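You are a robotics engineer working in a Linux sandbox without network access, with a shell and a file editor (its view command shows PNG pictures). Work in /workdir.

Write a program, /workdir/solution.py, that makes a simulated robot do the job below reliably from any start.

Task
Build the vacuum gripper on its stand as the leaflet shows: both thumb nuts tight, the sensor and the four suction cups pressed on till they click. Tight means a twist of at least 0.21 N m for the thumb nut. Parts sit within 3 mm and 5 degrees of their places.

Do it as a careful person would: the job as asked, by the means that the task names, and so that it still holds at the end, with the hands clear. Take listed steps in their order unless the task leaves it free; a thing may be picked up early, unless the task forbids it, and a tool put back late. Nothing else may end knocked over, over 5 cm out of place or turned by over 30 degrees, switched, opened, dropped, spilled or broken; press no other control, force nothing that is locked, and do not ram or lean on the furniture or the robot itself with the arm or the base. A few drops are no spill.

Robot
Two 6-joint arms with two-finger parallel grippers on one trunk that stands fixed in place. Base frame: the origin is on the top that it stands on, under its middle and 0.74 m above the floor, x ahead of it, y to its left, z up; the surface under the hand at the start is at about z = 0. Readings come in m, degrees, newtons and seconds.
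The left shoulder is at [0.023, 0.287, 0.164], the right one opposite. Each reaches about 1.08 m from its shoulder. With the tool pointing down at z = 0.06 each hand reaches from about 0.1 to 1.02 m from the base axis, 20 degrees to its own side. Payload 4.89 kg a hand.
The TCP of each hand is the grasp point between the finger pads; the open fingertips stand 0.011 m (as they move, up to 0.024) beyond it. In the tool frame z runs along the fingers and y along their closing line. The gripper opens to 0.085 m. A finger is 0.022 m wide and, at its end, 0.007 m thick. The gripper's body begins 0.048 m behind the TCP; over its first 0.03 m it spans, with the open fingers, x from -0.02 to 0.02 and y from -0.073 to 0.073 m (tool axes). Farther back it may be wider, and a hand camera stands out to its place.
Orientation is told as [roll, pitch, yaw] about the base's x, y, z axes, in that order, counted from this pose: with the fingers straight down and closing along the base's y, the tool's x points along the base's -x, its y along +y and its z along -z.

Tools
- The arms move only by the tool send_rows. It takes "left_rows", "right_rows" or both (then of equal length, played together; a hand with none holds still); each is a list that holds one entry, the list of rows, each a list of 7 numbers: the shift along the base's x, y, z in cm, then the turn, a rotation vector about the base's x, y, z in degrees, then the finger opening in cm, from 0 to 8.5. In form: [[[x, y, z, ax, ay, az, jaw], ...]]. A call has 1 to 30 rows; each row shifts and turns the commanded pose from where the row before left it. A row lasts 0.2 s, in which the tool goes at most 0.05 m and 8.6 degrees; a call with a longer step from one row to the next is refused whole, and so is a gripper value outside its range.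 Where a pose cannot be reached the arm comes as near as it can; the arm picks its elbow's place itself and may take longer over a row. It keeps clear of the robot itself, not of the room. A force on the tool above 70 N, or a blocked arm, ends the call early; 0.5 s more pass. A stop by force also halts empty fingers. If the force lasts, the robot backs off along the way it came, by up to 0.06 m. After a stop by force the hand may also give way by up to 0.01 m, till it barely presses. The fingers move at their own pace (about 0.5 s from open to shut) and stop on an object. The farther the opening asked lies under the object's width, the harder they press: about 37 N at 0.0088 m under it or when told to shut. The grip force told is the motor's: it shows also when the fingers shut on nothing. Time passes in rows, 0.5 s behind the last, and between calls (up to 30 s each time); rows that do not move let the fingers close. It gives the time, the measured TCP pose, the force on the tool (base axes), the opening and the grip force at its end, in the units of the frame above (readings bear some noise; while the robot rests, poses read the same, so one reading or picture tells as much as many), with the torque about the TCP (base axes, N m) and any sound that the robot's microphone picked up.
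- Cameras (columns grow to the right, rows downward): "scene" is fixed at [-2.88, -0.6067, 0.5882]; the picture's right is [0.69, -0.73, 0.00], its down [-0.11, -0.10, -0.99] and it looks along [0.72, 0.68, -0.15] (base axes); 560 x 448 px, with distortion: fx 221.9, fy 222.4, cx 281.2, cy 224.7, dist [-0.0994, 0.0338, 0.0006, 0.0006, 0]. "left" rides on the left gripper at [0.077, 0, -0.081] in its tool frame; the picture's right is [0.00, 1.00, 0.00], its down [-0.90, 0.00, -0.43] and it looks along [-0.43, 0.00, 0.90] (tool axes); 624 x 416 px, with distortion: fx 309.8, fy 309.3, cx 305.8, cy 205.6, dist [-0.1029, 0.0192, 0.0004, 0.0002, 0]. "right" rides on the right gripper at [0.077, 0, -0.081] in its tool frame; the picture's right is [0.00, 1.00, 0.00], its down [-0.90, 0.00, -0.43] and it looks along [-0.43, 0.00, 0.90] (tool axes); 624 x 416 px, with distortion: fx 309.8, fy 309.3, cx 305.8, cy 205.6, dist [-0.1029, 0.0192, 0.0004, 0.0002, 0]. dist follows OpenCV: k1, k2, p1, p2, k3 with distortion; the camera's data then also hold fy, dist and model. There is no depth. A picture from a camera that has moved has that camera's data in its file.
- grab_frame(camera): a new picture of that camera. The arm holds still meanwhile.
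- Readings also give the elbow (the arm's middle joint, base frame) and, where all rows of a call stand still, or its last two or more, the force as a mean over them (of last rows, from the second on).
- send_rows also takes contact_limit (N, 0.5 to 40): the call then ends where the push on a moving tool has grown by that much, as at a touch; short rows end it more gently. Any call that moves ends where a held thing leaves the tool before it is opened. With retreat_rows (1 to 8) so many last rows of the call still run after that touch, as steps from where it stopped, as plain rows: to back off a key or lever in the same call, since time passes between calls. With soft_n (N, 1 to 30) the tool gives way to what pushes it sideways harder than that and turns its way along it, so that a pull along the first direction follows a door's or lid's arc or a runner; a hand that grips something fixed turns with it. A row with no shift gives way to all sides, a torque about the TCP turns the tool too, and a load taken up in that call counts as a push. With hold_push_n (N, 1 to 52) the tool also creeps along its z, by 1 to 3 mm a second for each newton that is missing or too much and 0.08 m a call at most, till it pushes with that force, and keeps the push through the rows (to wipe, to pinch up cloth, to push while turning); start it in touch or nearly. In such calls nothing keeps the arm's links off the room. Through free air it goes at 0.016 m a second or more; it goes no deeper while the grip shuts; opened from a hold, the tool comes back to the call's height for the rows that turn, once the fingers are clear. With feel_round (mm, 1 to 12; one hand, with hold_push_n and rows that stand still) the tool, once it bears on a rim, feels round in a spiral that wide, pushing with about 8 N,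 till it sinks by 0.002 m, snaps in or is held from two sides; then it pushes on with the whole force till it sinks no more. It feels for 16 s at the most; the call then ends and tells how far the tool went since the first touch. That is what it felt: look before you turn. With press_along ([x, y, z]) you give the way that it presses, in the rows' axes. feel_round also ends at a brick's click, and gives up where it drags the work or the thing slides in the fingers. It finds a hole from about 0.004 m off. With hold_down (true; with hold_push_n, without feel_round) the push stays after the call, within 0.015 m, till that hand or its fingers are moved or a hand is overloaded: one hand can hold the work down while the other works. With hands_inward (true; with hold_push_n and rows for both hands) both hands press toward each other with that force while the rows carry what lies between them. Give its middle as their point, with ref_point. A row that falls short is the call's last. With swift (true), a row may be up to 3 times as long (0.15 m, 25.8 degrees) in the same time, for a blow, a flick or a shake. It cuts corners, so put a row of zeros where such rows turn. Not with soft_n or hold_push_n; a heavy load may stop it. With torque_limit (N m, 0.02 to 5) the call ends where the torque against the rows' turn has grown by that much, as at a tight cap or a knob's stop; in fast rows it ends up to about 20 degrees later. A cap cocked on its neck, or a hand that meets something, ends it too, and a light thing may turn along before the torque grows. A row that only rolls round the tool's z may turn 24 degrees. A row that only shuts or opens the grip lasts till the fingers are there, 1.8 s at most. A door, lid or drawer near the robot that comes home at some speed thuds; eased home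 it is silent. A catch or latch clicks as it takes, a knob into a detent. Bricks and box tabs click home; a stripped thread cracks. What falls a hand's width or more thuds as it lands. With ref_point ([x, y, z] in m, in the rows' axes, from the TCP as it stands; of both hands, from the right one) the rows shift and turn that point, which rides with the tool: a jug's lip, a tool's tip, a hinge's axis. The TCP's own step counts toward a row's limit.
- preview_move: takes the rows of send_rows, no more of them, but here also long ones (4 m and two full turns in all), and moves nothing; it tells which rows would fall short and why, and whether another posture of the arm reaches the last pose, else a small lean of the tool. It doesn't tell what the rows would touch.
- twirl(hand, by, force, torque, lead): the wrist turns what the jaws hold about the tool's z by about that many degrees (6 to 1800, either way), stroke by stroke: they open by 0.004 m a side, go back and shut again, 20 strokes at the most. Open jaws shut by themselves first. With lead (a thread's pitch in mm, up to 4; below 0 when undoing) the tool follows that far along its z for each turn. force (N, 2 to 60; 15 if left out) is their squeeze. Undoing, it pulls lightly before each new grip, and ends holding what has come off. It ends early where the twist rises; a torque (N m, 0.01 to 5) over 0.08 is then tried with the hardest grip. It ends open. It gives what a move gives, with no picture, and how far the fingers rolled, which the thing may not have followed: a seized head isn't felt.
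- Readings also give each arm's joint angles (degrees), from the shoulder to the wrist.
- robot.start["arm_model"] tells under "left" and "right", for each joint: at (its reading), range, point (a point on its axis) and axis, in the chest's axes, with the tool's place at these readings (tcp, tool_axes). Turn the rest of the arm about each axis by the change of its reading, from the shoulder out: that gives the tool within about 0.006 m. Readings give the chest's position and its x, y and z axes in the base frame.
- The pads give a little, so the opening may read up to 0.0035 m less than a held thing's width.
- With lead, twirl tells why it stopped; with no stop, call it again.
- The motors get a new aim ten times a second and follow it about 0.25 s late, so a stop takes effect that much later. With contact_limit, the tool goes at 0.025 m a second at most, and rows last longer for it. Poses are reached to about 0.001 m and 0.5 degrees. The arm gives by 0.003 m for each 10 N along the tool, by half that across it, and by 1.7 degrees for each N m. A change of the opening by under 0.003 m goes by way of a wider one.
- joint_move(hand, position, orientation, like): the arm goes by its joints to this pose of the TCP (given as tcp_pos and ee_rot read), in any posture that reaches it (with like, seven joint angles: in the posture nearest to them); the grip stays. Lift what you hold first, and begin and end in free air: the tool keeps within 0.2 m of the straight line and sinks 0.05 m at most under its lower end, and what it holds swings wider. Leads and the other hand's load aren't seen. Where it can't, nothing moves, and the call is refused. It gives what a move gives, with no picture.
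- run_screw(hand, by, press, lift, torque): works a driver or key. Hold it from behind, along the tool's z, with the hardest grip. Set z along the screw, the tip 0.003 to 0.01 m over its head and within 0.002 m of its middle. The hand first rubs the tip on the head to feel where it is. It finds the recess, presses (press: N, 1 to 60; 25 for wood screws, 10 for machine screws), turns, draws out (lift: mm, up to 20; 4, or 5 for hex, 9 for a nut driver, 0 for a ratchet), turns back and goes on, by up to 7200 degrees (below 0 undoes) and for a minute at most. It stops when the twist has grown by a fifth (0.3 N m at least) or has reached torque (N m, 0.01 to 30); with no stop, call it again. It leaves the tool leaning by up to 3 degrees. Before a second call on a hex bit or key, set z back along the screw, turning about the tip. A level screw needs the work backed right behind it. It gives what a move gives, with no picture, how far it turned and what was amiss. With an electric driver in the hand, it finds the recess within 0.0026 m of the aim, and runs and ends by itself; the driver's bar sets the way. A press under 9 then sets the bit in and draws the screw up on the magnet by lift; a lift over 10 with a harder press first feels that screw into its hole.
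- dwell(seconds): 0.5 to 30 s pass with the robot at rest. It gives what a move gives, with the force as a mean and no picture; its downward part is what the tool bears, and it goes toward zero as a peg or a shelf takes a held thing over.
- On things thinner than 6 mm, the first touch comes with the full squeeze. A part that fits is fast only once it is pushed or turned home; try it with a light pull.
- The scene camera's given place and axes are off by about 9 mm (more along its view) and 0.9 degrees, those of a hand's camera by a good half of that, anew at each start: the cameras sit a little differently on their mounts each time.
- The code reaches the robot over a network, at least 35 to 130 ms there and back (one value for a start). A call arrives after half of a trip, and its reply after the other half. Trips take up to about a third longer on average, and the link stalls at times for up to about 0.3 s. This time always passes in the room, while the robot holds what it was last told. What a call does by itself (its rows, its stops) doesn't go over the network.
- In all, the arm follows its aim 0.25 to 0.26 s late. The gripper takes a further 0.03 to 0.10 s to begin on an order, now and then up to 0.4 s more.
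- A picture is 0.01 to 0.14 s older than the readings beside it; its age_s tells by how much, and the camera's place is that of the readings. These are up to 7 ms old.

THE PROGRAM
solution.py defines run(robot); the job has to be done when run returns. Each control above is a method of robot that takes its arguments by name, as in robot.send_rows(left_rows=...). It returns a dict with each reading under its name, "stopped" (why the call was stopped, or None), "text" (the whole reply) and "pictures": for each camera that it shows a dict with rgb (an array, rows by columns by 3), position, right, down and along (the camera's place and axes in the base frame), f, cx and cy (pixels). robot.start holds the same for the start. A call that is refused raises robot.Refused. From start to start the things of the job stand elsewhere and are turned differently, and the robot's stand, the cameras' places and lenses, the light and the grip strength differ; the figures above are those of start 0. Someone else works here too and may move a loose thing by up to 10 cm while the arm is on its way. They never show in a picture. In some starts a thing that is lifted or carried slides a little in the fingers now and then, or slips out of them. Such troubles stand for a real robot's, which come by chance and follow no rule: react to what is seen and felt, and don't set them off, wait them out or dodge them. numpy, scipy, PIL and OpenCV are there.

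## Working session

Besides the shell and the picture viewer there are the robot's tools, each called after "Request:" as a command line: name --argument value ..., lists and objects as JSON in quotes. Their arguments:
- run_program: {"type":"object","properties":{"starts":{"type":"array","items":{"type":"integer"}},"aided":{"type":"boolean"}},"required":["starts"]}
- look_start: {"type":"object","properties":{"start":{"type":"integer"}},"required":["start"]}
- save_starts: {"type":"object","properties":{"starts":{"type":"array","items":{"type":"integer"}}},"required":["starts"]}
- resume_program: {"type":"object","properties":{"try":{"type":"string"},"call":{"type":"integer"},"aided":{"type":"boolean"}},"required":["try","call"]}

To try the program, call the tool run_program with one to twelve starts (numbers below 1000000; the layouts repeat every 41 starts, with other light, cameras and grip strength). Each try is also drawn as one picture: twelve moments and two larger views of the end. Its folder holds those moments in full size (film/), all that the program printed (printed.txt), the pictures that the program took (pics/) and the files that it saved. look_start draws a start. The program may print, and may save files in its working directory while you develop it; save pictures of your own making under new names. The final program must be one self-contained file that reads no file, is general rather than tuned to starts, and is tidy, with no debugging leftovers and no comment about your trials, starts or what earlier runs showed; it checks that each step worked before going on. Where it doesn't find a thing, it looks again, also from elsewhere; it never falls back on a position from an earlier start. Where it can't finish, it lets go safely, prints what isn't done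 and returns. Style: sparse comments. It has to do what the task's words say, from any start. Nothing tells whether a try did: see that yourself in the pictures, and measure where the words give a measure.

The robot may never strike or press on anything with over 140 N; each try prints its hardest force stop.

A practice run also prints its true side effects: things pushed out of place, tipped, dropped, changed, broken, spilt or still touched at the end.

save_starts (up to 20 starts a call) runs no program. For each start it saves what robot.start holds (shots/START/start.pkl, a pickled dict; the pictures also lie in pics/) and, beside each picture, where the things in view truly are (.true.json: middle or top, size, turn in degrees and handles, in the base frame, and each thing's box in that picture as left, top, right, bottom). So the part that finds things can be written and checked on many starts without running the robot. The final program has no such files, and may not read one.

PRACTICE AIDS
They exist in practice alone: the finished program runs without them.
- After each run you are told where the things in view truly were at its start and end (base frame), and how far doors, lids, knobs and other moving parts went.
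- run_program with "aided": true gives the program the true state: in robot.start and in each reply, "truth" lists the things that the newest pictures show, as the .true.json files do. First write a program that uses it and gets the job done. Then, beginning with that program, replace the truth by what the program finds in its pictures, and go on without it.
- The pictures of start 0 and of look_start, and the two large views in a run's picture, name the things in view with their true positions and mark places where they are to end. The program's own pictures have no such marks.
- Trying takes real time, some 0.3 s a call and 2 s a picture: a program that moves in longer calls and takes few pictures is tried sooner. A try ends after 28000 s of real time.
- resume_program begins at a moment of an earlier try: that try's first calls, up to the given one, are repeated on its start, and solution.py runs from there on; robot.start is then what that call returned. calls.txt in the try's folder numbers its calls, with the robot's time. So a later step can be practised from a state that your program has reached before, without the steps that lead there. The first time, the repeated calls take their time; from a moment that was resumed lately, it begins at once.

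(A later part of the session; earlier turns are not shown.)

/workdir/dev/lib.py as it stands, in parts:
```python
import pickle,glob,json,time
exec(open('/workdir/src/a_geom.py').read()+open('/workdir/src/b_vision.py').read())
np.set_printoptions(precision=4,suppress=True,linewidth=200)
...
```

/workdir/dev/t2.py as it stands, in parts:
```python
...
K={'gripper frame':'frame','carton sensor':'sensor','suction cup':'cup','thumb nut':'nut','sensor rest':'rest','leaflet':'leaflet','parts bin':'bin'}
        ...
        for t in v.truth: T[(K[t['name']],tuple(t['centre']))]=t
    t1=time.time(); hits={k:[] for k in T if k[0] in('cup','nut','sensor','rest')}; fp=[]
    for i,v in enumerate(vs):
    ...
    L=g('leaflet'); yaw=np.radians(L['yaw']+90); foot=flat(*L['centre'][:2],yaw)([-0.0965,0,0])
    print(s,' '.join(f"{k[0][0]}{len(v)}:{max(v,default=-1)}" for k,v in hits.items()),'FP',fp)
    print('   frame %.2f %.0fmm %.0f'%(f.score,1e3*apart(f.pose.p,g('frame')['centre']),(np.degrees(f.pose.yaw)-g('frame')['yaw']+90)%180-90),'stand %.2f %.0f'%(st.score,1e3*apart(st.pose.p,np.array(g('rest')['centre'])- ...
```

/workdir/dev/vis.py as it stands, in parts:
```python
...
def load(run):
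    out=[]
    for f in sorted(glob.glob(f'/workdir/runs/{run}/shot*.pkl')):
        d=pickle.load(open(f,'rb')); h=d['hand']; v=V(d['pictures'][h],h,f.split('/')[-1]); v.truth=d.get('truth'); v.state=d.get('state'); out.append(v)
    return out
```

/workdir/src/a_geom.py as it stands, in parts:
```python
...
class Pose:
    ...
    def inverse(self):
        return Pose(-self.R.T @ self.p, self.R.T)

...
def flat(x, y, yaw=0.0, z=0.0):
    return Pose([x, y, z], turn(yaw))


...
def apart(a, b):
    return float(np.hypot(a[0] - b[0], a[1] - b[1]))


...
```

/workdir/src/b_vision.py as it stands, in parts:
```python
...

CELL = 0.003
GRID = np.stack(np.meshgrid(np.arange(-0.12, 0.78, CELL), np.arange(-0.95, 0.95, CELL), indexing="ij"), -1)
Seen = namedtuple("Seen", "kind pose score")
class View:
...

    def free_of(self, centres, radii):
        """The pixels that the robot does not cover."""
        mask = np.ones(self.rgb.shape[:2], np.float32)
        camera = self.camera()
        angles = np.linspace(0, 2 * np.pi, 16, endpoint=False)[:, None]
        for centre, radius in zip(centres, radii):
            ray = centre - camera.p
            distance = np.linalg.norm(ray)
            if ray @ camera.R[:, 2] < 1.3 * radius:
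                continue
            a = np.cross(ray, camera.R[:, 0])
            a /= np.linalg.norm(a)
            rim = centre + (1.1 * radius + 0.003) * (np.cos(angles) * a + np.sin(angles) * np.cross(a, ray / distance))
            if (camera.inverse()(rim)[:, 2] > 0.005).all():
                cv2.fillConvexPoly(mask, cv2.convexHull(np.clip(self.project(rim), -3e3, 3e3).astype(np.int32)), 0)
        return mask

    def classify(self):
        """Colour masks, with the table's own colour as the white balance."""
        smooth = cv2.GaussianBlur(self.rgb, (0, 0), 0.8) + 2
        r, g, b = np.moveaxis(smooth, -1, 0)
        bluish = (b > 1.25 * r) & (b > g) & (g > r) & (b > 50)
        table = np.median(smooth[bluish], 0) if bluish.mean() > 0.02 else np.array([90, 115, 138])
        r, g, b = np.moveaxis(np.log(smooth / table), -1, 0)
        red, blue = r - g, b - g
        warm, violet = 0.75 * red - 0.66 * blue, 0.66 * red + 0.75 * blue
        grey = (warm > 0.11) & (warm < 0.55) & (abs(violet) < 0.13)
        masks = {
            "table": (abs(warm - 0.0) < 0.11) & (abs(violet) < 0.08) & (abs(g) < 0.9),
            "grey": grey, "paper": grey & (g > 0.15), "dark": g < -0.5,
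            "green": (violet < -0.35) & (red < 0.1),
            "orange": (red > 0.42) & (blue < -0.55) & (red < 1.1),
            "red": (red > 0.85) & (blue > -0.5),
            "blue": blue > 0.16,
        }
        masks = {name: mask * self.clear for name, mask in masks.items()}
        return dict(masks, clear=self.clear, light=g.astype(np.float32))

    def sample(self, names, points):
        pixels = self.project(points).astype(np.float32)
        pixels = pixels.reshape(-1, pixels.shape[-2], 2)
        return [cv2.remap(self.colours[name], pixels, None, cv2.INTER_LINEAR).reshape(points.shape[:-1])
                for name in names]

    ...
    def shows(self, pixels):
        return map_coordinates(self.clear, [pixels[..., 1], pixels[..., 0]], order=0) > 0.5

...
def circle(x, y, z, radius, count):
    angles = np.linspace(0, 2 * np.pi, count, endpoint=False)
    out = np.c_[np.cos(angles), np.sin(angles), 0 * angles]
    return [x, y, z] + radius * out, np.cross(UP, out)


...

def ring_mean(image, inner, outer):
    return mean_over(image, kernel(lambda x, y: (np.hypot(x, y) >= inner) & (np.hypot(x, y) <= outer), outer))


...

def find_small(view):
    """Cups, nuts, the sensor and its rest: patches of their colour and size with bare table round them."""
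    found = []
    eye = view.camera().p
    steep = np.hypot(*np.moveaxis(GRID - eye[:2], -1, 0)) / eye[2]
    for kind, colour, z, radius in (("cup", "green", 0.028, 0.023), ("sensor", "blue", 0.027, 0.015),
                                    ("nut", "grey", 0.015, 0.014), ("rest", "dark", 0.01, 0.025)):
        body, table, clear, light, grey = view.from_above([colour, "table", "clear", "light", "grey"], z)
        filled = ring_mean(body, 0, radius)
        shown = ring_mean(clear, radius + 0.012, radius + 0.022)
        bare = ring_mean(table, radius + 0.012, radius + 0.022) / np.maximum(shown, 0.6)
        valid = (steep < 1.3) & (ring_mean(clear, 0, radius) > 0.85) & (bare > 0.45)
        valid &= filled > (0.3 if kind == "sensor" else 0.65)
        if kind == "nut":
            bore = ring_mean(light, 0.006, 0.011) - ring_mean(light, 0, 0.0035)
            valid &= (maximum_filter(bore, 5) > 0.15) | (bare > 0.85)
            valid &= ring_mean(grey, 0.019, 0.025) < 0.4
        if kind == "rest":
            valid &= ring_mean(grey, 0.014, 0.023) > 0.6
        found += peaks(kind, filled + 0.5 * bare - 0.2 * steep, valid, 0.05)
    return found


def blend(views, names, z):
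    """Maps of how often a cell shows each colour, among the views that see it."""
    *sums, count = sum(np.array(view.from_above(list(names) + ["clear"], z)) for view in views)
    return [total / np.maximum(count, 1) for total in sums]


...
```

```bash
cd /workdir; python3 - <<'E'
s=open('dev/t2.py').read()
s=s.replace("    t1=time.time(); hits","    for f in glob.glob(f'/workdir/shots/{s}/pics/*.true.json'):\n        for t in json.load(open(f))['things']: T[(K[t['name']],tuple(t['centre']))]=t\n    t1=time.time(); hits")
open('dev/t2.py','w').write(s)
E
python3 dev/t2.py
```

```text
1 n4:12 s4:19 c2:16 c3:4 c5:13 c4:24 n4:13 r4:18 FP [(0, 'nut', [0.25, 0.08], 1.2), (0, 'nut', [0.32, 0.08], 0.98), (0, 'nut', [0.33, 0.28], 0.93), (0, 'nut', [0.49, 0.64], 1.08), (0, 'nut', [0.49, 0.18], 1.25), (0, 'nut', [0.5, 0.32], 0.96), (0, 'nut', [0.53, 0.06], 0.95), (0, 'nut', [0.55, -0.08], 0.75), (0, 'nut', [0.6, -0.13], 0.68), (0, 'nut', [0.68, 0.35], 0.91), (0, 'nut', [0.77, 0.43], 0.89), (0, 'nut', [0.77, 0.53], 0.87), (0, 'nut', [0.77, 0.57], 0.85), (0, 'rest', [0.3, 0.07], 1.04), (1, 'nut', [0.26, -0.08], 1.01), (1, 'nut', [0.34, -0.08], 0.92), (1, 'nut', [0.41, -0.28], 0.93), (1, 'nut', [0.56, -0.09], 0.96), (1, 'rest', [0.29, -0.06], 1.04), (1, 'rest', [0.32, -0.06], 1.02), (2, 'nut', [0.25, -0.06], 0.9), (2, 'nut', [0.25, 0.08], 1.06), (2, 'nut', [0.32, 0.08], 1.0), (2, 'nut', [0.38, -0.24], 0.92), (2, 'nut', [0.39, 0.44], 1.16), (2, 'nut', [0.4, -0.27], 0.84), (2, 'nut', [0.46, 0.51], 1.14), (2, 'nut', [0.52, 0.59], 1.1), (2, 'nut', [0.53, -0.35], 1.1), (2, 'nut', [0.54, 0.65], 0.83), (2, 'rest', [0.53, -0.38], 0.87), (3, 'nut', [0.26, -0.07], 1.01), (3, 'nut', [0.34, -0.07], 1.0), (3, 'nut', [0.52, 0.28], 0.9), (3, 'nut', [0.53, 0.33], 0.93), (3, 'nut', [0.56, -0.09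], 0.97), (4, 'nut', [0.26, -0.07], 1.0), (4, 'nut', [0.34, -0.06], 1.1), (4, 'nut', [0.34, 0.07], 0.89), (4, 'nut', [0.42, -0.25], 0.96), (4, 'nut', [0.54, 0.09], 0.92), (4, 'nut', [0.55, 0.03], 0.94), (4, 'nut', [0.55, 0.36], 0.7), (4, 'nut', [0.57, -0.09], 1.01)]
   frame 0.79 4mm 1 stand 0.89 4 leaf 0.82 [-6.  5.] 0 bins [[0.67, -0.53, 1.57, 0.13, 0.08]] t 0.2 4.3 8.0
2 n5:9 n4:9 s5:22 c5:11 c4:10 c3:8 c4:10 r4:23 FP [(0, 'nut', [0.26, 0.18], 1.05), (0, 'nut', [0.33, 0.18], 0.99), (0, 'nut', [0.39, -0.12], 0.94), (0, 'nut', [0.41, -0.16], 0.81), (0, 'nut', [0.49, -0.01], 0.76), (0, 'nut', [0.5, 0.2], 1.09), (0, 'nut', [0.5, 0.38], 0.93), (0, 'nut', [0.5, 0.09], 0.79), (0, 'nut', [0.53, 0.38], 0.86), (0, 'nut', [0.54, -0.07], 0.76), (0, 'rest', [0.32, 0.17], 0.92), (1, 'nut', [0.26, 0.02], 0.95), (1, 'nut', [0.26, 0.04], 0.94), (1, 'nut', [0.33, 0.02], 0.99), (1, 'nut', [0.33, 0.05], 0.83), (1, 'nut', [0.39, -0.19], 0.95), (1, 'nut', [0.4, -0.15], 0.96), (1, 'rest', [0.28, 0.04], 1.06), (2, 'nut', [0.25, 0.04], 1.01), (2, 'nut', [0.25, 0.18], 1.01), (2, 'nut', [0.33, 0.03], 0.93), (2, 'nut', [0.33, 0.18], 1.03), (2, 'nut', [0.39, -0.16], 1.23), (2, 'nut', [0.49, -0.01], 0.92), (2, 'nut', [0.54, 0.66], 0.91), (3, 'nut', [0.25, 0.03], 1.03), (3, 'nut', [0.33, 0.03], 1.14), (3, 'nut', [0.38, -0.15], 1.02), (3, 'nut', [0.41, -0.18], 0.97), (3, 'nut', [0.41, -0.15], 1.0), (3, 'nut', [0.48, 0.24], 0.85), (3, 'nut', [0.5, -0.04], 0.9), (3, 'nut', [0.62, -0.04], 0.74), (3, 'rest', [0.3, 0.03], 0.91), (4, 'nut', [0.26, 0.02], 1.06), (4, 'nut', [0.33, 0.03], 1.22), (4, 'nut', [0.5, -0.04], 1.14), (4, 'nut', [0.77, 0.0], 0.75), (4, 'rest', [0.32, 0.03], 0.87)]
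   frame 0.88 4mm 1 stand 0.91 4 leaf 0.84 [-6. 10.] -1 bins [[0.68, -0.43, -0.0, 0.1, 0.13]] t 0.3 4.2 7.9
3 n5:19 n5:18 s5:13 c4:25 c2:6 c4:21 c3:4 r4:14 FP [(0, 'nut', [0.21, 0.06], 0.94), (0, 'nut', [0.28, 0.28], 0.89), (0, 'nut', [0.29, 0.06], 0.95), (0, 'nut', [0.47, -0.09], 0.8), (0, 'nut', [0.47, 0.32], 1.0), (0, 'nut', [0.64, 0.32], 0.91), (0, 'rest', [0.27, 0.05], 1.02), (1, 'nut', [0.21, -0.07], 0.97), (1, 'nut', [0.28, -0.07], 0.93), (1, 'nut', [0.35, -0.28], 0.92), (1, 'nut', [0.35, -0.24], 0.91), (1, 'nut', [0.46, -0.03], 0.73), (1, 'nut', [0.46, -0.09], 0.93), (1, 'nut', [0.66, 0.11], 0.91), (1, 'rest', [0.23, -0.06], 1.06), (2, 'nut', [0.21, 0.07], 1.02), (2, 'nut', [0.29, 0.06], 1.1), (2, 'nut', [0.35, -0.25], 0.85), (2, 'nut', [0.36, -0.29], 0.84), (3, 'nut', [0.2, -0.06], 1.05), (3, 'nut', [0.29, -0.06], 1.1), (3, 'nut', [0.35, -0.27], 0.96), (3, 'nut', [0.47, 0.2], 1.1), (3, 'nut', [0.47, -0.09], 0.98), (3, 'nut', [0.62, -0.09], 0.76), (3, 'rest', [0.48, -0.7], 0.78), (3, 'rest', [0.53, -0.71], 0.67), (4, 'nut', [0.21, -0.07], 1.04), (4, 'nut', [0.29, -0.07], 1.02), (4, 'nut', [0.29, 0.07], 0.96), (4, 'nut', [0.47, -0.09], 1.02)]
   frame 0.89 3mm 0 stand 0.91 4 leaf 0.81 [-0. 11.] 0 bins [[0.63, -0.53, 0.01, 0.09, 0.13]] t 0.2 4.1 8.0
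4 n3:8 n4:10 s3:7 c4:7 c4:11 c4:11 c5:14 r4:10 FP [(0, 'nut', [0.26, 0.08], 0.92), (0, 'nut', [0.29, 0.28], 0.95), (0, 'nut', [0.34, 0.08], 0.97), (0, 'nut', [0.49, 0.1], 1.0), (0, 'rest', [0.32, 0.07], 1.02), (1, 'nut', [0.25, -0.07], 0.9), (1, 'nut', [0.4, -0.24], 0.9), (1, 'nut', [0.53, -0.18], 0.95), (1, 'rest', [0.28, -0.06], 1.06), (2, 'nut', [0.26, -0.06], 0.92), (2, 'nut', [0.26, 0.08], 1.04), (2, 'nut', [0.34, 0.07], 1.08), (2, 'nut', [0.39, -0.23], 0.87), (2, 'nut', [0.41, -0.27], 0.86), (2, 'nut', [0.49, 0.12], 0.99), (2, 'nut', [0.54, 0.65], 0.88), (2, 'nut', [0.62, 0.15], 0.84), (3, 'nut', [0.08, -0.71], 1.04), (3, 'nut', [0.26, -0.07], 1.06), (3, 'nut', [0.39, -0.24], 0.95), (3, 'nut', [0.42, -0.27], 0.93), (3, 'nut', [0.47, -0.71], 1.06), (3, 'nut', [0.52, -0.71], 1.03), (3, 'nut', [0.57, -0.29], 0.92), (3, 'nut', [0.61, -0.3], 0.88), (4, 'nut', [0.25, -0.07], 1.08), (4, 'nut', [0.51, 0.15], 0.81), (4, 'nut', [0.56, -0.29], 0.99), (4, 'nut', [0.69, -0.32], 0.76), (4, 'nut', [0.72, 0.31], 0.9), (4, 'nut', [0.77, -0.33], 0.85), (4, 'rest', [0.55, -0.72], 0.75)]
   frame 0.89 1mm 0 stand 0.91 4 leaf 0.86 [ 1. -3.] 1 bins [[0.67, -0.54, 0.0, 0.08, 0.14]] t 0.2 4.1 7.8
5 n5:10 n4:7 s3:8 c4:6 c4:8 c5:24 c3:3 r4:11 FP [(0, 'nut', [0.26, 0.13], 1.01), (0, 'nut', [0.28, 0.3], 1.14), (0, 'nut', [0.33, 0.12], 1.2), (0, 'nut', [0.53, 0.55], 1.17), (0, 'nut', [0.54, 0.06], 0.9), (0, 'nut', [0.55, 0.21], 1.07), (0, 'nut', [0.61, 0.21], 0.97), (0, 'nut', [0.62, 0.56], 1.03), (0, 'nut', [0.67, 0.58], 1.1), (0, 'nut', [0.71, 0.21], 0.92), (0, 'nut', [0.71, 0.17], 0.85), (0, 'nut', [0.77, 0.6], 0.89), (0, 'rest', [0.32, 0.12], 0.99), (1, 'nut', [0.25, -0.03], 0.92), (1, 'nut', [0.33, -0.03], 0.96), (1, 'nut', [0.33, -0.0], 0.88), (1, 'nut', [0.35, 0.06], 0.88), (1, 'nut', [0.39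, -0.2], 0.91), (1, 'nut', [0.55, -0.17], 0.8), (1, 'rest', [0.28, -0.02], 1.04), (2, 'sensor', [0.36, -0.39], 1.05), (2, 'nut', [-0.07, 0.69], 0.68), (2, 'nut', [0.26, 0.12], 1.08), (2, 'nut', [0.26, -0.02], 0.94), (2, 'nut', [0.33, 0.12], 1.06), (2, 'nut', [0.38, -0.19], 0.94), (2, 'nut', [0.41, -0.21], 0.9), (2, 'nut', [0.41, 0.31], 0.95), (2, 'nut', [0.48, 0.32], 0.94), (2, 'nut', [0.53, 0.34], 1.05), (2, 'nut', [0.54, 0.2], 0.92), (2, 'nut', [0.54, -0.36], 1.06), (2, 'nut', [0.58, 0.21], 0.8), (2, 'nut', [0.62, 0.35], 1.13), (2, 'nut', [0.62, 0.21], 0.81), (3, 'nut', [0.25, -0.03], 1.06), (3, 'nut', [0.32, -0.02], 1.18), (3, 'nut', [0.41, -0.23], 0.96), (3, 'nut', [0.46, -0.64], 0.7), (3, 'nut', [0.53, 0.31], 1.13), (3, 'nut', [0.55, 0.37], 1.05), (3, 'nut', [0.57, -0.21], 0.88), (3, 'nut', [0.6, -0.22], 0.76), (3, 'rest', [0.3, -0.02], 0.85), (3, 'rest', [0.53, 0.33], 0.91), (4, 'nut', [0.26, -0.03], 1.09), (4, 'nut', [0.33, -0.02], 1.23), (4, 'nut', [0.54, 0.04], 1.07), (4, 'nut', [0.56, -0.2], 0.94), (4, 'nut', [0.56, 0.22], 0.75), (4, 'rest', [0.76, 0.39], 0.87)]
   frame 0.86 4mm 0 stand 0.92 1 leaf 0.89 [-5. -2.] 1 bins [[0.68, -0.48, 1.54, 0.13, 0.1]] t 0.2 4.2 7.8
6 n5:9 n5:9 c5:9 c4:9 c4:9 s3:6 c3:14 r4:8 FP [(0, 'nut', [0.26, 0.07], 1.0), (0, 'nut', [0.34, 0.07], 0.98), (0, 'nut', [0.57, 0.22], 0.84), (0, 'nut', [0.57, -0.06], 0.78), (0, 'nut', [0.57, 0.34], 0.9), (0, 'nut', [0.62, -0.12], 0.72), (0, 'rest', [0.31, 0.06], 1.04), (1, 'nut', [0.26, -0.08], 1.0), (1, 'nut', [0.33, -0.08], 0.96), (1, 'nut', [0.57, -0.08], 0.94), (1, 'rest', [0.28, -0.06], 1.07), (2, 'nut', [0.25, 0.07], 1.08), (2, 'nut', [0.26, -0.07], 0.88), (2, 'nut', [0.33, 0.07], 1.04), (2, 'nut', [0.4, -0.24], 0.88), (2, 'nut', [0.41, -0.28], 0.83), (2, 'nut', [0.53, 0.71], 0.75), (3, 'nut',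 [0.26, -0.07], 1.08), (3, 'nut', [0.33, -0.07], 1.12), (3, 'nut', [0.46, -0.71], 0.9), (3, 'nut', [0.53, -0.71], 0.95), (3, 'nut', [0.57, -0.07], 0.93), (3, 'nut', [0.62, -0.08], 0.74), (4, 'nut', [0.26, -0.08], 1.01), (4, 'nut', [0.33, -0.08], 1.06), (4, 'nut', [0.56, 0.14], 0.84), (4, 'nut', [0.57, 0.02], 0.92), (4, 'nut', [0.58, -0.08], 0.96), (4, 'nut', [0.61, 0.37], 0.7), (4, 'rest', [0.56, -0.73], 0.75)]
   frame 0.92 2mm -1 stand 0.93 2 leaf 0.89 [5. 2.] 0 bins [[0.68, -0.54, 0.09, 0.09, 0.14]] t 0.2 4.2 7.9
7 n4:9 s4:14 c4:14 c3:17 c4:13 r3:6 n4:10 c4:12 FP [(0, 'nut', [0.26, -0.03], 0.97), (0, 'nut', [0.33, -0.03], 0.89), (0, 'nut', [0.44, 0.12], 0.78), (0, 'nut', [0.44, 0.22], 1.06), (0, 'nut', [0.45, -0.03], 0.79), (0, 'nut', [0.62, 0.21], 0.91), (0, 'nut', [0.77, 0.6], 0.78), (0, 'rest', [0.31, -0.04], 1.01), (1, 'nut', [0.25, -0.18], 0.94), (1, 'nut', [0.33, -0.18], 1.03), (1, 'nut', [0.43, 0.07], 0.68), (1, 'nut', [0.46, -0.2], 0.89), (1, 'rest', [0.3, -0.17], 1.05), (2, 'nut', [0.26, -0.03], 1.04), (2, 'nut', [0.33, -0.03], 1.1), (2, 'nut', [0.39, -0.34], 0.87), (2, 'nut', [0.47, 0.23], 0.84), (2, 'nut', [0.62, 0.27], 0.81), (2, 'rest', [0.32, -0.03], 0.92), (3, 'nut', [0.25, -0.18], 1.13), (3, 'nut', [0.25, -0.03], 1.01), (3, 'nut', [0.33, -0.03], 0.98), (3, 'nut', [0.33, -0.18], 0.99), (3, 'nut', [0.42, 0.17], 0.88), (3, 'nut', [0.44, -0.0], 0.92), (3, 'nut', [0.45, -0.19], 1.03), (3, 'nut', [0.45, 0.24], 0.74), (3, 'nut', [0.52, 0.29], 1.06), (3, 'nut', [0.6, -0.2], 0.79), (4, 'nut', [0.25, -0.18], 1.04), (4, 'nut', [0.33, -0.18], 1.04), (4, 'nut', [0.33, -0.03], 0.96), (4, 'nut', [0.44, -0.05], 0.88), (4, 'nut', [0.45, 0.24], 0.72), (4, 'nut', [0.47, -0.19], 1.08), (4, 'nut', [0.51, -0.2], 0.87), (4, 'nut', [0.59, -0.21], 0.81)]
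   frame 0.88 6mm -0 stand 0.90 4 leaf 0.82 [-7. -0.] 1 bins [[0.67, -0.62, 1.57, 0.11, 0.09]] t 0.2 4.1 7.9
8 n4:8 n4:8 s4:7 c4:9 c4:5 c3:10 r3:4 c3:8 FP [(0, 'nut', [0.25, -0.03], 1.0), (0, 'nut', [0.33, -0.03], 0.85), (0, 'nut', [0.34, -0.05], 0.82), (0, 'nut', [0.58, 0.04], 0.99), (0, 'rest', [0.28, -0.04], 1.05), (1, 'nut', [0.25, -0.17], 0.93), (1, 'nut', [0.3, -0.81], 0.94), (1, 'nut', [0.33, -0.17], 0.98), (1, 'nut', [0.42, -0.36], 0.95), (1, 'nut', [0.56, -0.16], 0.86), (1, 'rest', [0.28, -0.16], 1.07), (2, 'nut', [0.25, -0.03], 0.99), (2, 'nut', [0.33, -0.03], 1.01), (2, 'nut', [0.39, -0.34], 0.9), (2, 'nut', [0.56, -0.42], 0.8), (2, 'nut', [0.57, 0.15], 0.96), (2, 'nut', [0.62, 0.15], 0.87), (2, 'rest', [0.32, -0.04], 0.9), (3, 'nut', [0.25, -0.17], 1.06), (3, 'nut', [0.26, -0.03], 1.0), (3, 'nut', [0.33, -0.17], 1.07), (3, 'nut', [0.33, -0.03], 0.9), (3, 'nut', [0.58, -0.26], 0.92), (3, 'nut', [0.62, -0.27], 0.92), (4, 'nut', [0.25, -0.17], 1.01), (4, 'nut', [0.33, -0.17], 1.07), (4, 'nut', [0.33, -0.03], 0.95), (4, 'nut', [0.57, 0.01], 0.86), (4, 'nut', [0.58, -0.26], 0.98), (4, 'nut', [0.58, 0.15], 1.16), (4, 'nut', [0.63, -0.28], 0.82), (4, 'nut', [0.71, -0.3], 0.75), (4, 'nut', [0.77, -0.31], 0.78)]
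   frame 0.94 4mm 0 stand 0.93 4 leaf 0.91 [ 0. -3.] 2 bins [[0.68, -0.62, 1.57, 0.11, 0.09]] t 0.2 4.1 8.0
9 n4:8 n4:7 s4:15 c4:7 c4:8 c3:4 c5:6 r4:12 FP [(0, 'nut', [0.25, 0.22], 0.99), (0, 'nut', [0.33, 0.22], 1.22), (0, 'nut', [0.4, -0.13], 0.83), (0, 'nut', [0.4, -0.09], 0.86), (0, 'nut', [0.55, 0.35], 0.93), (0, 'nut', [0.56, 0.21], 0.93), (0, 'nut', [0.56, -0.04], 0.75), (0, 'nut', [0.56, 0.04], 0.92), (0, 'nut', [0.57, 0.84], 0.69), (0, 'nut', [0.6, -0.08], 0.71), (0, 'nut', [0.6, 0.36], 0.81), (0, 'nut', [0.7, -0.16], 0.84), (1, 'nut', [0.27, 0.06], 0.9), (1, 'nut', [0.33, 0.06], 0.99), (1, 'nut', [0.4, -0.14], 0.94), (1, 'nut', [0.4, -0.1], 0.9), (1, 'nut', [0.57, -0.07], 0.87), (2, 'nut', [0.25, 0.08], 0.99), (2, 'nut', [0.25, 0.22], 1.02), (2, 'nut', [0.33, 0.08], 0.98), (2, 'nut', [0.33, 0.22], 1.03), (2, 'nut', [0.56, -0.05], 0.79), (2, 'nut', [0.57, -0.41], 0.81), (3, 'nut', [0.26, 0.08], 1.17), (3, 'nut', [0.32, 0.08], 1.17), (3, 'nut', [0.4, -0.14], 0.97), (3, 'nut', [0.56, -0.06], 0.89), (3, 'nut', [0.62, -0.06], 0.75), (3, 'rest', [0.31, 0.08], 0.96), (4, 'nut', [0.26, 0.08], 1.21), (4, 'nut', [0.33, 0.08], 1.21), (4, 'nut', [0.56, 0.02], 1.01), (4, 'nut', [0.57, 0.15], 1.02), (4, 'nut', [0.57, -0.06], 1.05), (4, 'nut', [0.74, -0.06], 0.85), (4, 'rest', [0.32, 0.08], 0.98)]
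   frame 0.86 2mm -2 stand 0.93 5 leaf 0.88 [1. 1.] -2 bins [[0.62, -0.93, 1.57, 0.02, 0.03], [0.68, -0.39, 1.57, 0.13, 0.1]] t 0.2 4.2 8.1
10 n3:11 s4:12 c2:18 c3:7 c2:11 c4:6 r2:14 n2:7 FP [(0, 'nut', [0.26, -0.15], 0.82), (0, 'nut', [0.26, -0.12], 0.94), (0, 'nut', [0.33, -0.15], 0.94), (0, 'nut', [0.33, -0.12], 0.91), (0, 'nut', [0.52, -0.02], 0.9), (0, 'nut', [0.67, 0.17], 0.91), (0, 'rest', [0.28, -0.14], 1.08), (0, 'rest', [0.32, -0.15], 1.06), (1, 'nut', [0.26, -0.26], 1.2), (1, 'nut', [0.33, -0.26], 1.2), (1, 'nut', [0.51, -0.68], 1.18), (1, 'nut', [0.51, -0.2], 0.88), (1, 'nut', [0.51, -0.33], 0.89), (1, 'nut', [0.53, -0.43], 1.03), (1, 'nut', [0.54, -0.67], 1.08), (1, 'nut', [0.69, -0.43], 0.83), (1, 'rest', [0.32, -0.26], 1.01), (2, 'nut', [0.26, -0.12], 0.98), (2, 'nut', [0.27, 0.1], 0.9), (2, 'nut', [0.34, -0.13], 0.98), (2, 'nut', [0.52, -0.31], 0.88), (2, 'nut', [0.52, -0.02], 0.94), (2, 'nut', [0.62, -0.02], 0.78), (2, 'rest', [0.29, -0.13], 1.0), (3, 'nut', [0.25, -0.13], 1.03), (3, 'nut', [0.25, -0.26], 1.04), (3, 'nut', [0.33, -0.12], 1.04), (3, 'nut', [0.33, -0.26], 0.96), (3, 'nut', [0.37, -0.34], 1.14), (3, 'nut', [0.39, -0.46], 1.17), (3, 'nut', [0.41, -0.33], 1.01), (3, 'nut', [0.5, -0.03], 0.9), (3, 'nut', [0.53, 0.33], 1.09), (3, 'nut', [0.55, -0.01], 0.8), (3, 'nut', [0.63, 0.0], 1.01), (4, 'nut', [0.26, -0.12], 1.01), (4, 'nut', [0.33, -0.26], 0.97), (4, 'nut', [0.33, -0.12], 1.08), (4, 'nut', [0.4, -0.43], 0.99), (4, 'nut', [0.55, -0.44], 0.95), (4, 'nut', [0.55, -0.01], 0.84), (4, 'nut', [0.75, 0.38], 1.07), (4, 'rest', [0.76, 0.39], 0.87)]
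   frame 0.92 2mm 0 stand 0.94 3 leaf 0.87 [-7.  8.] -2 bins [[0.67, -0.64, 1.33, 0.06, 0.09]] t 0.2 4.2 8.4
11 n5:17 n4:11 c4:15 c3:12 c4:17 c4:16 s2:9 r4:11 FP [(0, 'nut', [0.25, 0.17], 1.01), (0, 'nut', [0.33, 0.17], 1.0), (0, 'nut', [0.4, -0.16], 1.28), (0, 'nut', [0.53, -0.15], 0.73), (0, 'nut', [0.55, 0.05], 1.0), (0, 'nut', [0.55, 0.21], 0.87), (0, 'nut', [0.56, 0.25], 0.95), (0, 'nut', [0.73, 0.25], 0.86), (0, 'rest', [0.31, 0.15], 0.94), (1, 'cup', [0.17, 0.02], 1.09), (1, 'cup', [0.42, 0.04], 1.08), (1, 'nut', [0.26, 0.04], 0.87), (1, 'nut', [0.27, 0.01], 0.94), (1, 'nut', [0.34, 0.01], 0.87), (1, 'nut', [0.34, 0.05], 0.89), (1, 'nut', [0.39, -0.19], 0.87), (1, 'nut', [0.4, -0.15], 0.89), (1, 'nut', [0.53, -0.13], 0.76), (1, 'nut', [0.54, -0.17], 0.91), (1, 'rest', [0.29, 0.03], 1.07), (1, 'rest', [0.33, 0.03], 1.04), (2, 'nut', [0.25, 0.03], 1.05), (2, 'nut', [0.25, 0.17], 1.03), (2, 'nut', [0.33, 0.03], 0.92), (2, 'nut', [0.33, 0.17], 1.0), (2, 'nut', [0.39, -0.17], 1.29), (2, 'nut', [0.44, -0.2], 1.0), (2, 'nut', [0.61, 0.27], 0.9), (3, 'nut', [0.26, 0.02], 1.1), (3, 'nut', [0.34, 0.02], 0.97), (3, 'nut', [0.38, -0.15], 0.97), (3, 'nut', [0.42, -0.18], 0.95), (3, 'nut', [0.53, -0.15], 0.9), (3, 'nut', [0.58, -0.17], 0.8), (3, 'nut', [0.61, -0.17], 0.84), (3, 'rest', [0.31, 0.03], 0.92), (4, 'nut', [0.26, 0.02], 0.96), (4, 'nut', [0.34, 0.02], 1.05), (4, 'nut', [0.38, -0.16], 1.01), (4, 'nut', [0.53, -0.15], 1.02), (4, 'nut', [0.55, 0.04], 0.97), (4, 'nut', [0.55, 0.12], 0.88), (4, 'nut', [0.59, 0.27], 0.7), (4, 'nut', [0.7, -0.17], 0.78), (4, 'rest', [0.33, 0.03], 0.93)]
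   frame 0.86 8mm -2 stand 0.90 9 leaf 0.88 [ 0. -5.] 1 bins [[0.68, -0.44, 1.57, 0.13, 0.1]] t 0.2 4.1 7.8
12 n2:7 c4:9 c4:9 c4:16 c4:9 n2:7 s2:7 r3:15 FP [(0, 'nut', [0.11, 0.06], 1.07), (0, 'nut', [0.19, 0.07], 0.94), (0, 'nut', [0.32, 0.31], 0.96), (0, 'nut', [0.32, 0.0], 0.76), (0, 'nut', [0.32, 0.07], 0.81), (0, 'nut', [0.51, 0.32], 0.93), (0, 'nut', [0.58, 0.27], 0.89), (0, 'nut', [0.59, 0.22], 0.81), (0, 'nut', [0.59, -0.19], 0.72), (0, 'rest', [0.17, 0.05], 1.03), (1, 'nut', [0.12, -0.09], 1.08), (1, 'nut', [0.19, -0.09], 0.89), (1, 'nut', [0.2, -0.06], 0.82), (1, 'nut', [0.23, -0.26], 0.91), (1, 'nut', [0.27, -0.26], 0.91), (1, 'nut', [0.32, -0.04], 0.75), (1, 'nut', [0.33, -0.11], 0.91), (1, 'nut', [0.49, -0.31], 1.3), (1, 'nut', [0.5, -0.11], 0.91), (1, 'nut', [0.5, 0.08], 0.71), (1, 'rest', [0.14, -0.08], 1.03), (1, 'rest', [0.18, -0.08], 1.01), (1, 'rest', [0.65, -0.04], 0.9), (2, 'nut', [0.11, 0.07], 1.03), (2, 'nut', [0.19, 0.07], 1.02), (2, 'nut', [0.19, -0.07], 0.99), (2, 'nut', [0.26, -0.24], 0.93), (2, 'nut', [0.32, 0.05], 0.87), (2, 'nut', [0.34, -0.09], 1.0), (2, 'nut', [0.34, 0.33], 0.95), (3, 'nut', [0.11, -0.08], 0.99), (3, 'nut', [0.19, -0.08], 1.08), (3, 'nut', [0.19, 0.05], 0.93), (3, 'nut', [0.32, 0.06], 0.84), (3, 'nut', [0.33, -0.09], 1.11), (3, 'nut', [0.49, -0.1], 0.91), (3, 'nut', [0.62, -0.2], 1.05), (3, 'nut', [0.62, -0.16], 1.03), (3, 'nut', [0.63, -0.31], 0.9), (4, 'nut', [0.14, 0.06], 0.96), (4, 'nut', [0.15, -0.09], 0.83), (4, 'nut', [0.19, -0.07], 1.21), (4, 'nut', [0.19, 0.05], 1.03), (4, 'nut', [0.32, -0.05], 0.93), (4, 'nut', [0.32, 0.02], 0.88), (4, 'nut', [0.32, 0.06], 0.84), (4, 'nut', [0.32, 0.12], 0.82), (4, 'nut', [0.32, 0.26], 0.76), (4, 'nut', [0.33, -0.1], 1.1), (4, 'nut', [0.5, -0.1], 0.95), (4, 'nut', [0.54, -0.38],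 0.92), (4, 'nut', [0.55, 0.43], 0.83), (4, 'nut', [0.59, 0.02], 0.81), (4, 'nut', [0.63, -0.33], 0.84), (4, 'rest', [0.18, -0.07], 0.88)]
   frame 0.80 10mm -1 stand 0.86 9 leaf 0.82 [-3. -4.] 0 bins [[0.52, -0.54, 1.57, 0.13, 0.09]] t 0.2 4.1 8.0
```

```bash
cd /workdir; python3 - <<'E'
s=open('src/b_vision.py').read()
a=s.index("def ring_mean"); b=s.index("def blend(")
new='''def find_small(view):
    """Cups, nuts, the sensor and its rest: patches of their colour and size with bare table round them."""
    found = []
    eye = view.camera().p
    for kind, colour, z, radius in (("cup", "green", 0.028, 0.023), ("sensor", "blue", 0.027, 0.0125),
                                    ("nut", "grey", 0.014, 0.015), ("rest", "grey", 0.008, 0.026)):
        mask = cv2.morphologyEx(view.colours[colour].astype(np.uint8), cv2.MORPH_CLOSE, np.ones((3, 3), np.uint8))
        for contour in cv2.findContours(mask, cv2.RETR_EXTERNAL, cv2.CHAIN_APPROX_SIMPLE)[0]:
            cv2.fillPoly(mask, [cv2.convexHull(contour) if kind == "sensor" else contour], 1)
        depth = cv2.GaussianBlur(cv2.distanceTransform(mask, cv2.DIST_L2, cv2.DIST_MASK_PRECISE), (0, 0), 0.7)
        for row, column in np.argwhere((depth > 3) & (depth == maximum_filter(depth, 11))):
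            point = view.onto(column, row, z)
            steep = apart(point, eye) / eye[2]
            size = (depth[row, column] + 0.3) * view.camera().inverse()(point)[2] / view.focal[0] / radius
            if steep > 1.3 or not 0.7 < size < 1.35:
                continue
            near, far = (circle(*point, radius + gap, 48)[0] for gap in (0.004, 0.02))
            table, clear, same = (m.mean() for m in view.sample(["table", "clear", colour], far))
            bare = table / max(clear, 0.6)
            if bare > 0.45 and same < 0.2 and view.sample(["clear"], near)[0].mean() > 0.8:
                found.append(Seen(kind, flat(*point[:2]), bare - 0.4 * steep))
    return found


'''
s=s[:a]+new+s[b:]
s=s.replace('''    def free_of(''','''    def onto(self, column, row, z):
        """The point at height z that a pixel shows."""
        camera = self.camera()
        pixel = (np.array([[[column, row]]], float) - self.middle) / self.focal
        ray = camera.R @ np.r_[cv2.undistortPoints(pixel, np.eye(3), np.array(self.dist, float)).ravel(), 1]
        return camera.p + ray * (z - camera.p[2]) / min(ray[2], -1e-3)

    def free_of(''')
s=s.replace(''', "dark": g < -0.5,''',''',''').replace("dict(masks, clear=self.clear, light=g.astype(np.float32))","dict(masks, clear=self.clear)").replace("abs(warm - 0.0)","abs(warm)")
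s=s.replace("CELL = 0.003","CELL = 0.004")
open('src/b_vision.py','w').write(s)
s=open('dev/t2.py').read()
s=s.replace("'FP',fp)","'FP',[(x[1][0],*x[2]) for x in fp])").replace(",'bins',np.round(b,2)[:,:5].tolist()",",'bins',len(b)").replace("<0.025]","<0.035]")
open('dev/t2.py','w').write(s)
E
python3 dev/t2.py | cut -c1-330
```

```text
1 n4:12 s5:15 c2:18 c3:4 c5:17 c3:7 n4:13 r4:11 FP [('n', 0.29, 0.39), ('n', 0.38, 0.38), ('r', 0.29, 0.39), ('r', 0.32, 0.18), ('r', 0.32, 0.22), ('r', 0.32, 0.22), ('r', 0.32, 0.22), ('r', 0.32, 0.22), ('r', 0.32, 0.23), ('r', 0.32, 0.23), ('r', 0.32, 0.23), ('r', 0.32, 0.22), ('r', 0.32, 0.22), ('r', 0.32, 0.22), ('r', 0.32, 
   frame 0.79 3mm 1 stand 0.90 2 leaf 0.82 [-6.  5.] 0 bins 1 t 0.2 0.4 5.5
2 n5:7 n4:9 s4:10 c5:6 c4:5 c3:7 c4:7 r4:13 FP [('n', 0.4, -0.14), ('r', 0.23, 0.38), ('r', 0.25, 0.41), ('r', 0.27, 0.43), ('r', 0.27, 0.44), ('r', 0.27, 0.44), ('r', 0.3, 0.48), ('r', 0.3, 0.48), ('r', 0.35, 0.53), ('n', 0.18, 0.4), ('r', 0.18, 0.41), ('r', 0.23, 0.38), ('r', 0.25, 0.42), ('r', 0.26, 0.43), ('r', 0.27, 0.43), 
   frame 0.88 5mm 1 stand 0.91 4 leaf 0.84 [-7. 14.] -1 bins 1 t 0.3 0.4 5.3
3 n4:20 n4:16 s4:13 c3:18 c2:7 c4:25 c3:4 r4:19 FP [('r', 0.17, 0.3), ('r', 0.17, 0.3), ('r', 0.19, 0.26), ('r', 0.23, 0.27), ('r', 0.29, 0.28), ('r', 0.31, 0.28), ('r', 0.38, 0.29), ('r', 0.38, 0.33), ('n', 0.18, 0.22), ('n', 0.39, 0.27), ('r', 0.18, 0.23), ('r', 0.18, 0.28), ('r', 0.23, 0.29), ('r', 0.24, 0.29), ('r', 0.25, 0.
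   frame 0.89 3mm 0 stand 0.91 4 leaf 0.82 [-0.  9.] 0 bins 1 t 0.2 0.3 5.3
4 n3:8 n4:11 s3:16 c4:12 c3:11 c3:8 c4:18 r4:7 FP [('r', 0.17, 0.3), ('r', 0.19, 0.26), ('r', 0.24, 0.27), ('r', 0.26, 0.28), ('r', 0.26, 0.28), ('r', 0.3, 0.29), ('r', 0.33, 0.29), ('r', 0.34, 0.29), ('r', 0.38, 0.3), ('n', 0.17, 0.3), ('n', 0.18, 0.22), ('n', 0.39, 0.26), ('n', 0.62, -0.29), ('n', 0.62, -0.3), ('r', 0.17, 0.31
   frame 0.88 2mm 0 stand 0.91 2 leaf 0.86 [ 1. -4.] 1 bins 1 t 0.2 0.5 5.4
5 n5:8 n4:7 s3:6 c4:7 c4:8 c3:7 c3:4 r4:6 FP [('n', 0.17, 0.29), ('n', 0.39, 0.32), ('r', 0.17, 0.29), ('r', 0.18, 0.32), ('r', 0.22, 0.31), ('r', 0.22, 0.31), ('r', 0.24, 0.31), ('r', 0.24, 0.31), ('r', 0.29, 0.3), ('r', 0.34, 0.29), ('r', 0.37, 0.28), ('r', 0.39, 0.32), ('n', 0.18, 0.35), ('n', 0.18, 0.36), ('n', 0.18, 0.36), 
   frame 0.86 5mm 0 stand 0.92 5 leaf 0.88 [-4. -4.] 1 bins 1 t 0.2 0.4 5.6
6 n4:7 n5:9 c4:16 c3:10 c3:8 s3:12 c3:16 r4:9 FP [('r', 0.14, 0.26), ('r', 0.19, 0.25), ('r', 0.21, 0.24), ('r', 0.24, 0.23), ('r', 0.25, 0.23), ('r', 0.26, 0.23), ('r', 0.28, 0.22), ('r', 0.3, 0.22), ('r', 0.33, 0.21), ('n', 0.13, 0.22), ('n', 0.33, 0.18), ('r', 0.12, 0.22), ('r', 0.14, 0.27), ('r', 0.19, 0.25), ('r', 0.26, 0.2
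   frame 0.92 3mm -1 stand 0.93 2 leaf 0.90 [3. 3.] 0 bins 1 t 0.2 0.5 5.6
7 n4:12 s4:11 c4:15 c3:21 c2:8 r3:10 n4:12 c3:15 FP [('n', 0.25, 0.27), ('n', 0.6, 0.22), ('r', 0.22, 0.24), ('r', 0.25, 0.19), ('r', 0.25, 0.26), ('r', 0.26, 0.17), ('r', 0.29, 0.12), ('r', 0.3, 0.1), ('r', 0.32, 0.07), ('n', 0.26, 0.27), ('r', 0.22, 0.24), ('r', 0.24, 0.21), ('r', 0.25, 0.19), ('r', 0.25, 0.19), ('r', 0.26, 0.
   frame 0.88 6mm -0 stand 0.90 7 leaf 0.81 [-6.  1.] 1 bins 1 t 0.2 0.4 5.5
8 n4:7 n4:7 s4:9 c3:14 c4:10 c3:12 r3:7 c2:14 FP [('n', 0.29, 0.09), ('n', 0.34, 0.18), ('r', 0.14, 0.23), ('r', 0.16, 0.21), ('r', 0.18, 0.2), ('r', 0.22, 0.18), ('r', 0.24, 0.17), ('r', 0.26, 0.16), ('r', 0.26, 0.16), ('r', 0.29, 0.09), ('r', 0.3, 0.14), ('r', 0.34, 0.18), ('r', 0.14, 0.23), ('r', 0.15, 0.28), ('r', 0.18, 0.21
   frame 0.94 2mm 0 stand 0.93 4 leaf 0.91 [-2. -5.] 2 bins 1 t 0.2 0.6 5.5
9 n4:8 n4:9 s4:7 c3:4 c4:9 c3:6 c5:10 r4:7 FP [('n', 0.28, 0.41), ('n', 0.3, 0.48), ('n', 0.31, 0.5), ('n', 0.48, 0.34), ('n', 0.48, 0.34), ('r', 0.28, 0.41), ('r', 0.3, 0.45), ('r', 0.3, 0.48), ('r', 0.31, 0.5), ('r', 0.34, 0.43), ('r', 0.42, 0.41), ('r', 0.43, 0.4), ('r', 0.44, 0.4), ('r', 0.48, 0.34), ('r', 0.48, 0.34), ('r',
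   frame 0.86 4mm -2 stand 0.93 5 leaf 0.89 [0. 0.] -2 bins 2 t 0.2 0.4 5.4
10 n3:9 s4:9 c1:6 c2:8 c2:8 c4:11 r2:10 n2:6 FP [('n', 0.33, 0.2), ('r', 0.16, 0.07), ('r', 0.19, 0.04), ('r', 0.24, 0.08), ('r', 0.26, 0.09), ('r', 0.27, -0.14), ('r', 0.29, 0.11), ('r', 0.3, 0.12), ('r', 0.31, 0.13), ('r', 0.31, 0.13), ('r', 0.32, -0.14), ('r', 0.33, 0.19), ('r', 0.35, 0.15), ('n', 0.33, 0.19), ('r', 0.19, 0.0
   frame 0.92 3mm 0 stand 0.93 4 leaf 0.87 [-5.  6.] -2 bins 1 t 0.2 0.4 5.4
11 n5:18 n4:13 c4:18 c3:16 c4:23 c4:22 s2:17 r3:9 FP [('r', 0.3, 0.26), ('r', 0.34, 0.3), ('r', 0.35, 0.31), ('r', 0.4, 0.37), ('r', 0.4, 0.44), ('r', 0.43, 0.41), ('r', 0.57, 0.23), ('n', 0.39, -0.17)]
   frame 0.87 9mm -2 stand 0.90 10 leaf 0.88 [ 1. -5.] 1 bins 1 t 0.2 0.4 5.5
12 n2:8 c4:11 c4:13 c3:9 c3:9 n2:9 s2:8 r4:11 FP [('n', 0.12, 0.2), ('n', 0.23, 0.16), ('r', 0.01, 0.25), ('r', 0.01, 0.25), ('r', 0.01, 0.25), ('r', 0.01, 0.25), ('r', 0.01, 0.25), ('r', 0.02, 0.16), ('r', 0.02, 0.16), ('r', 0.02, 0.16), ('r', 0.02, 0.16), ('r', 0.02, 0.17), ('r', 0.02, 0.17), ('r', 0.02, 0.21), ('r', 0.08, 0.2
   frame 0.80 10mm -1 stand 0.86 12 leaf 0.82 [-2. -2.] 0 bins 1 t 0.2 0.4 5.9
```

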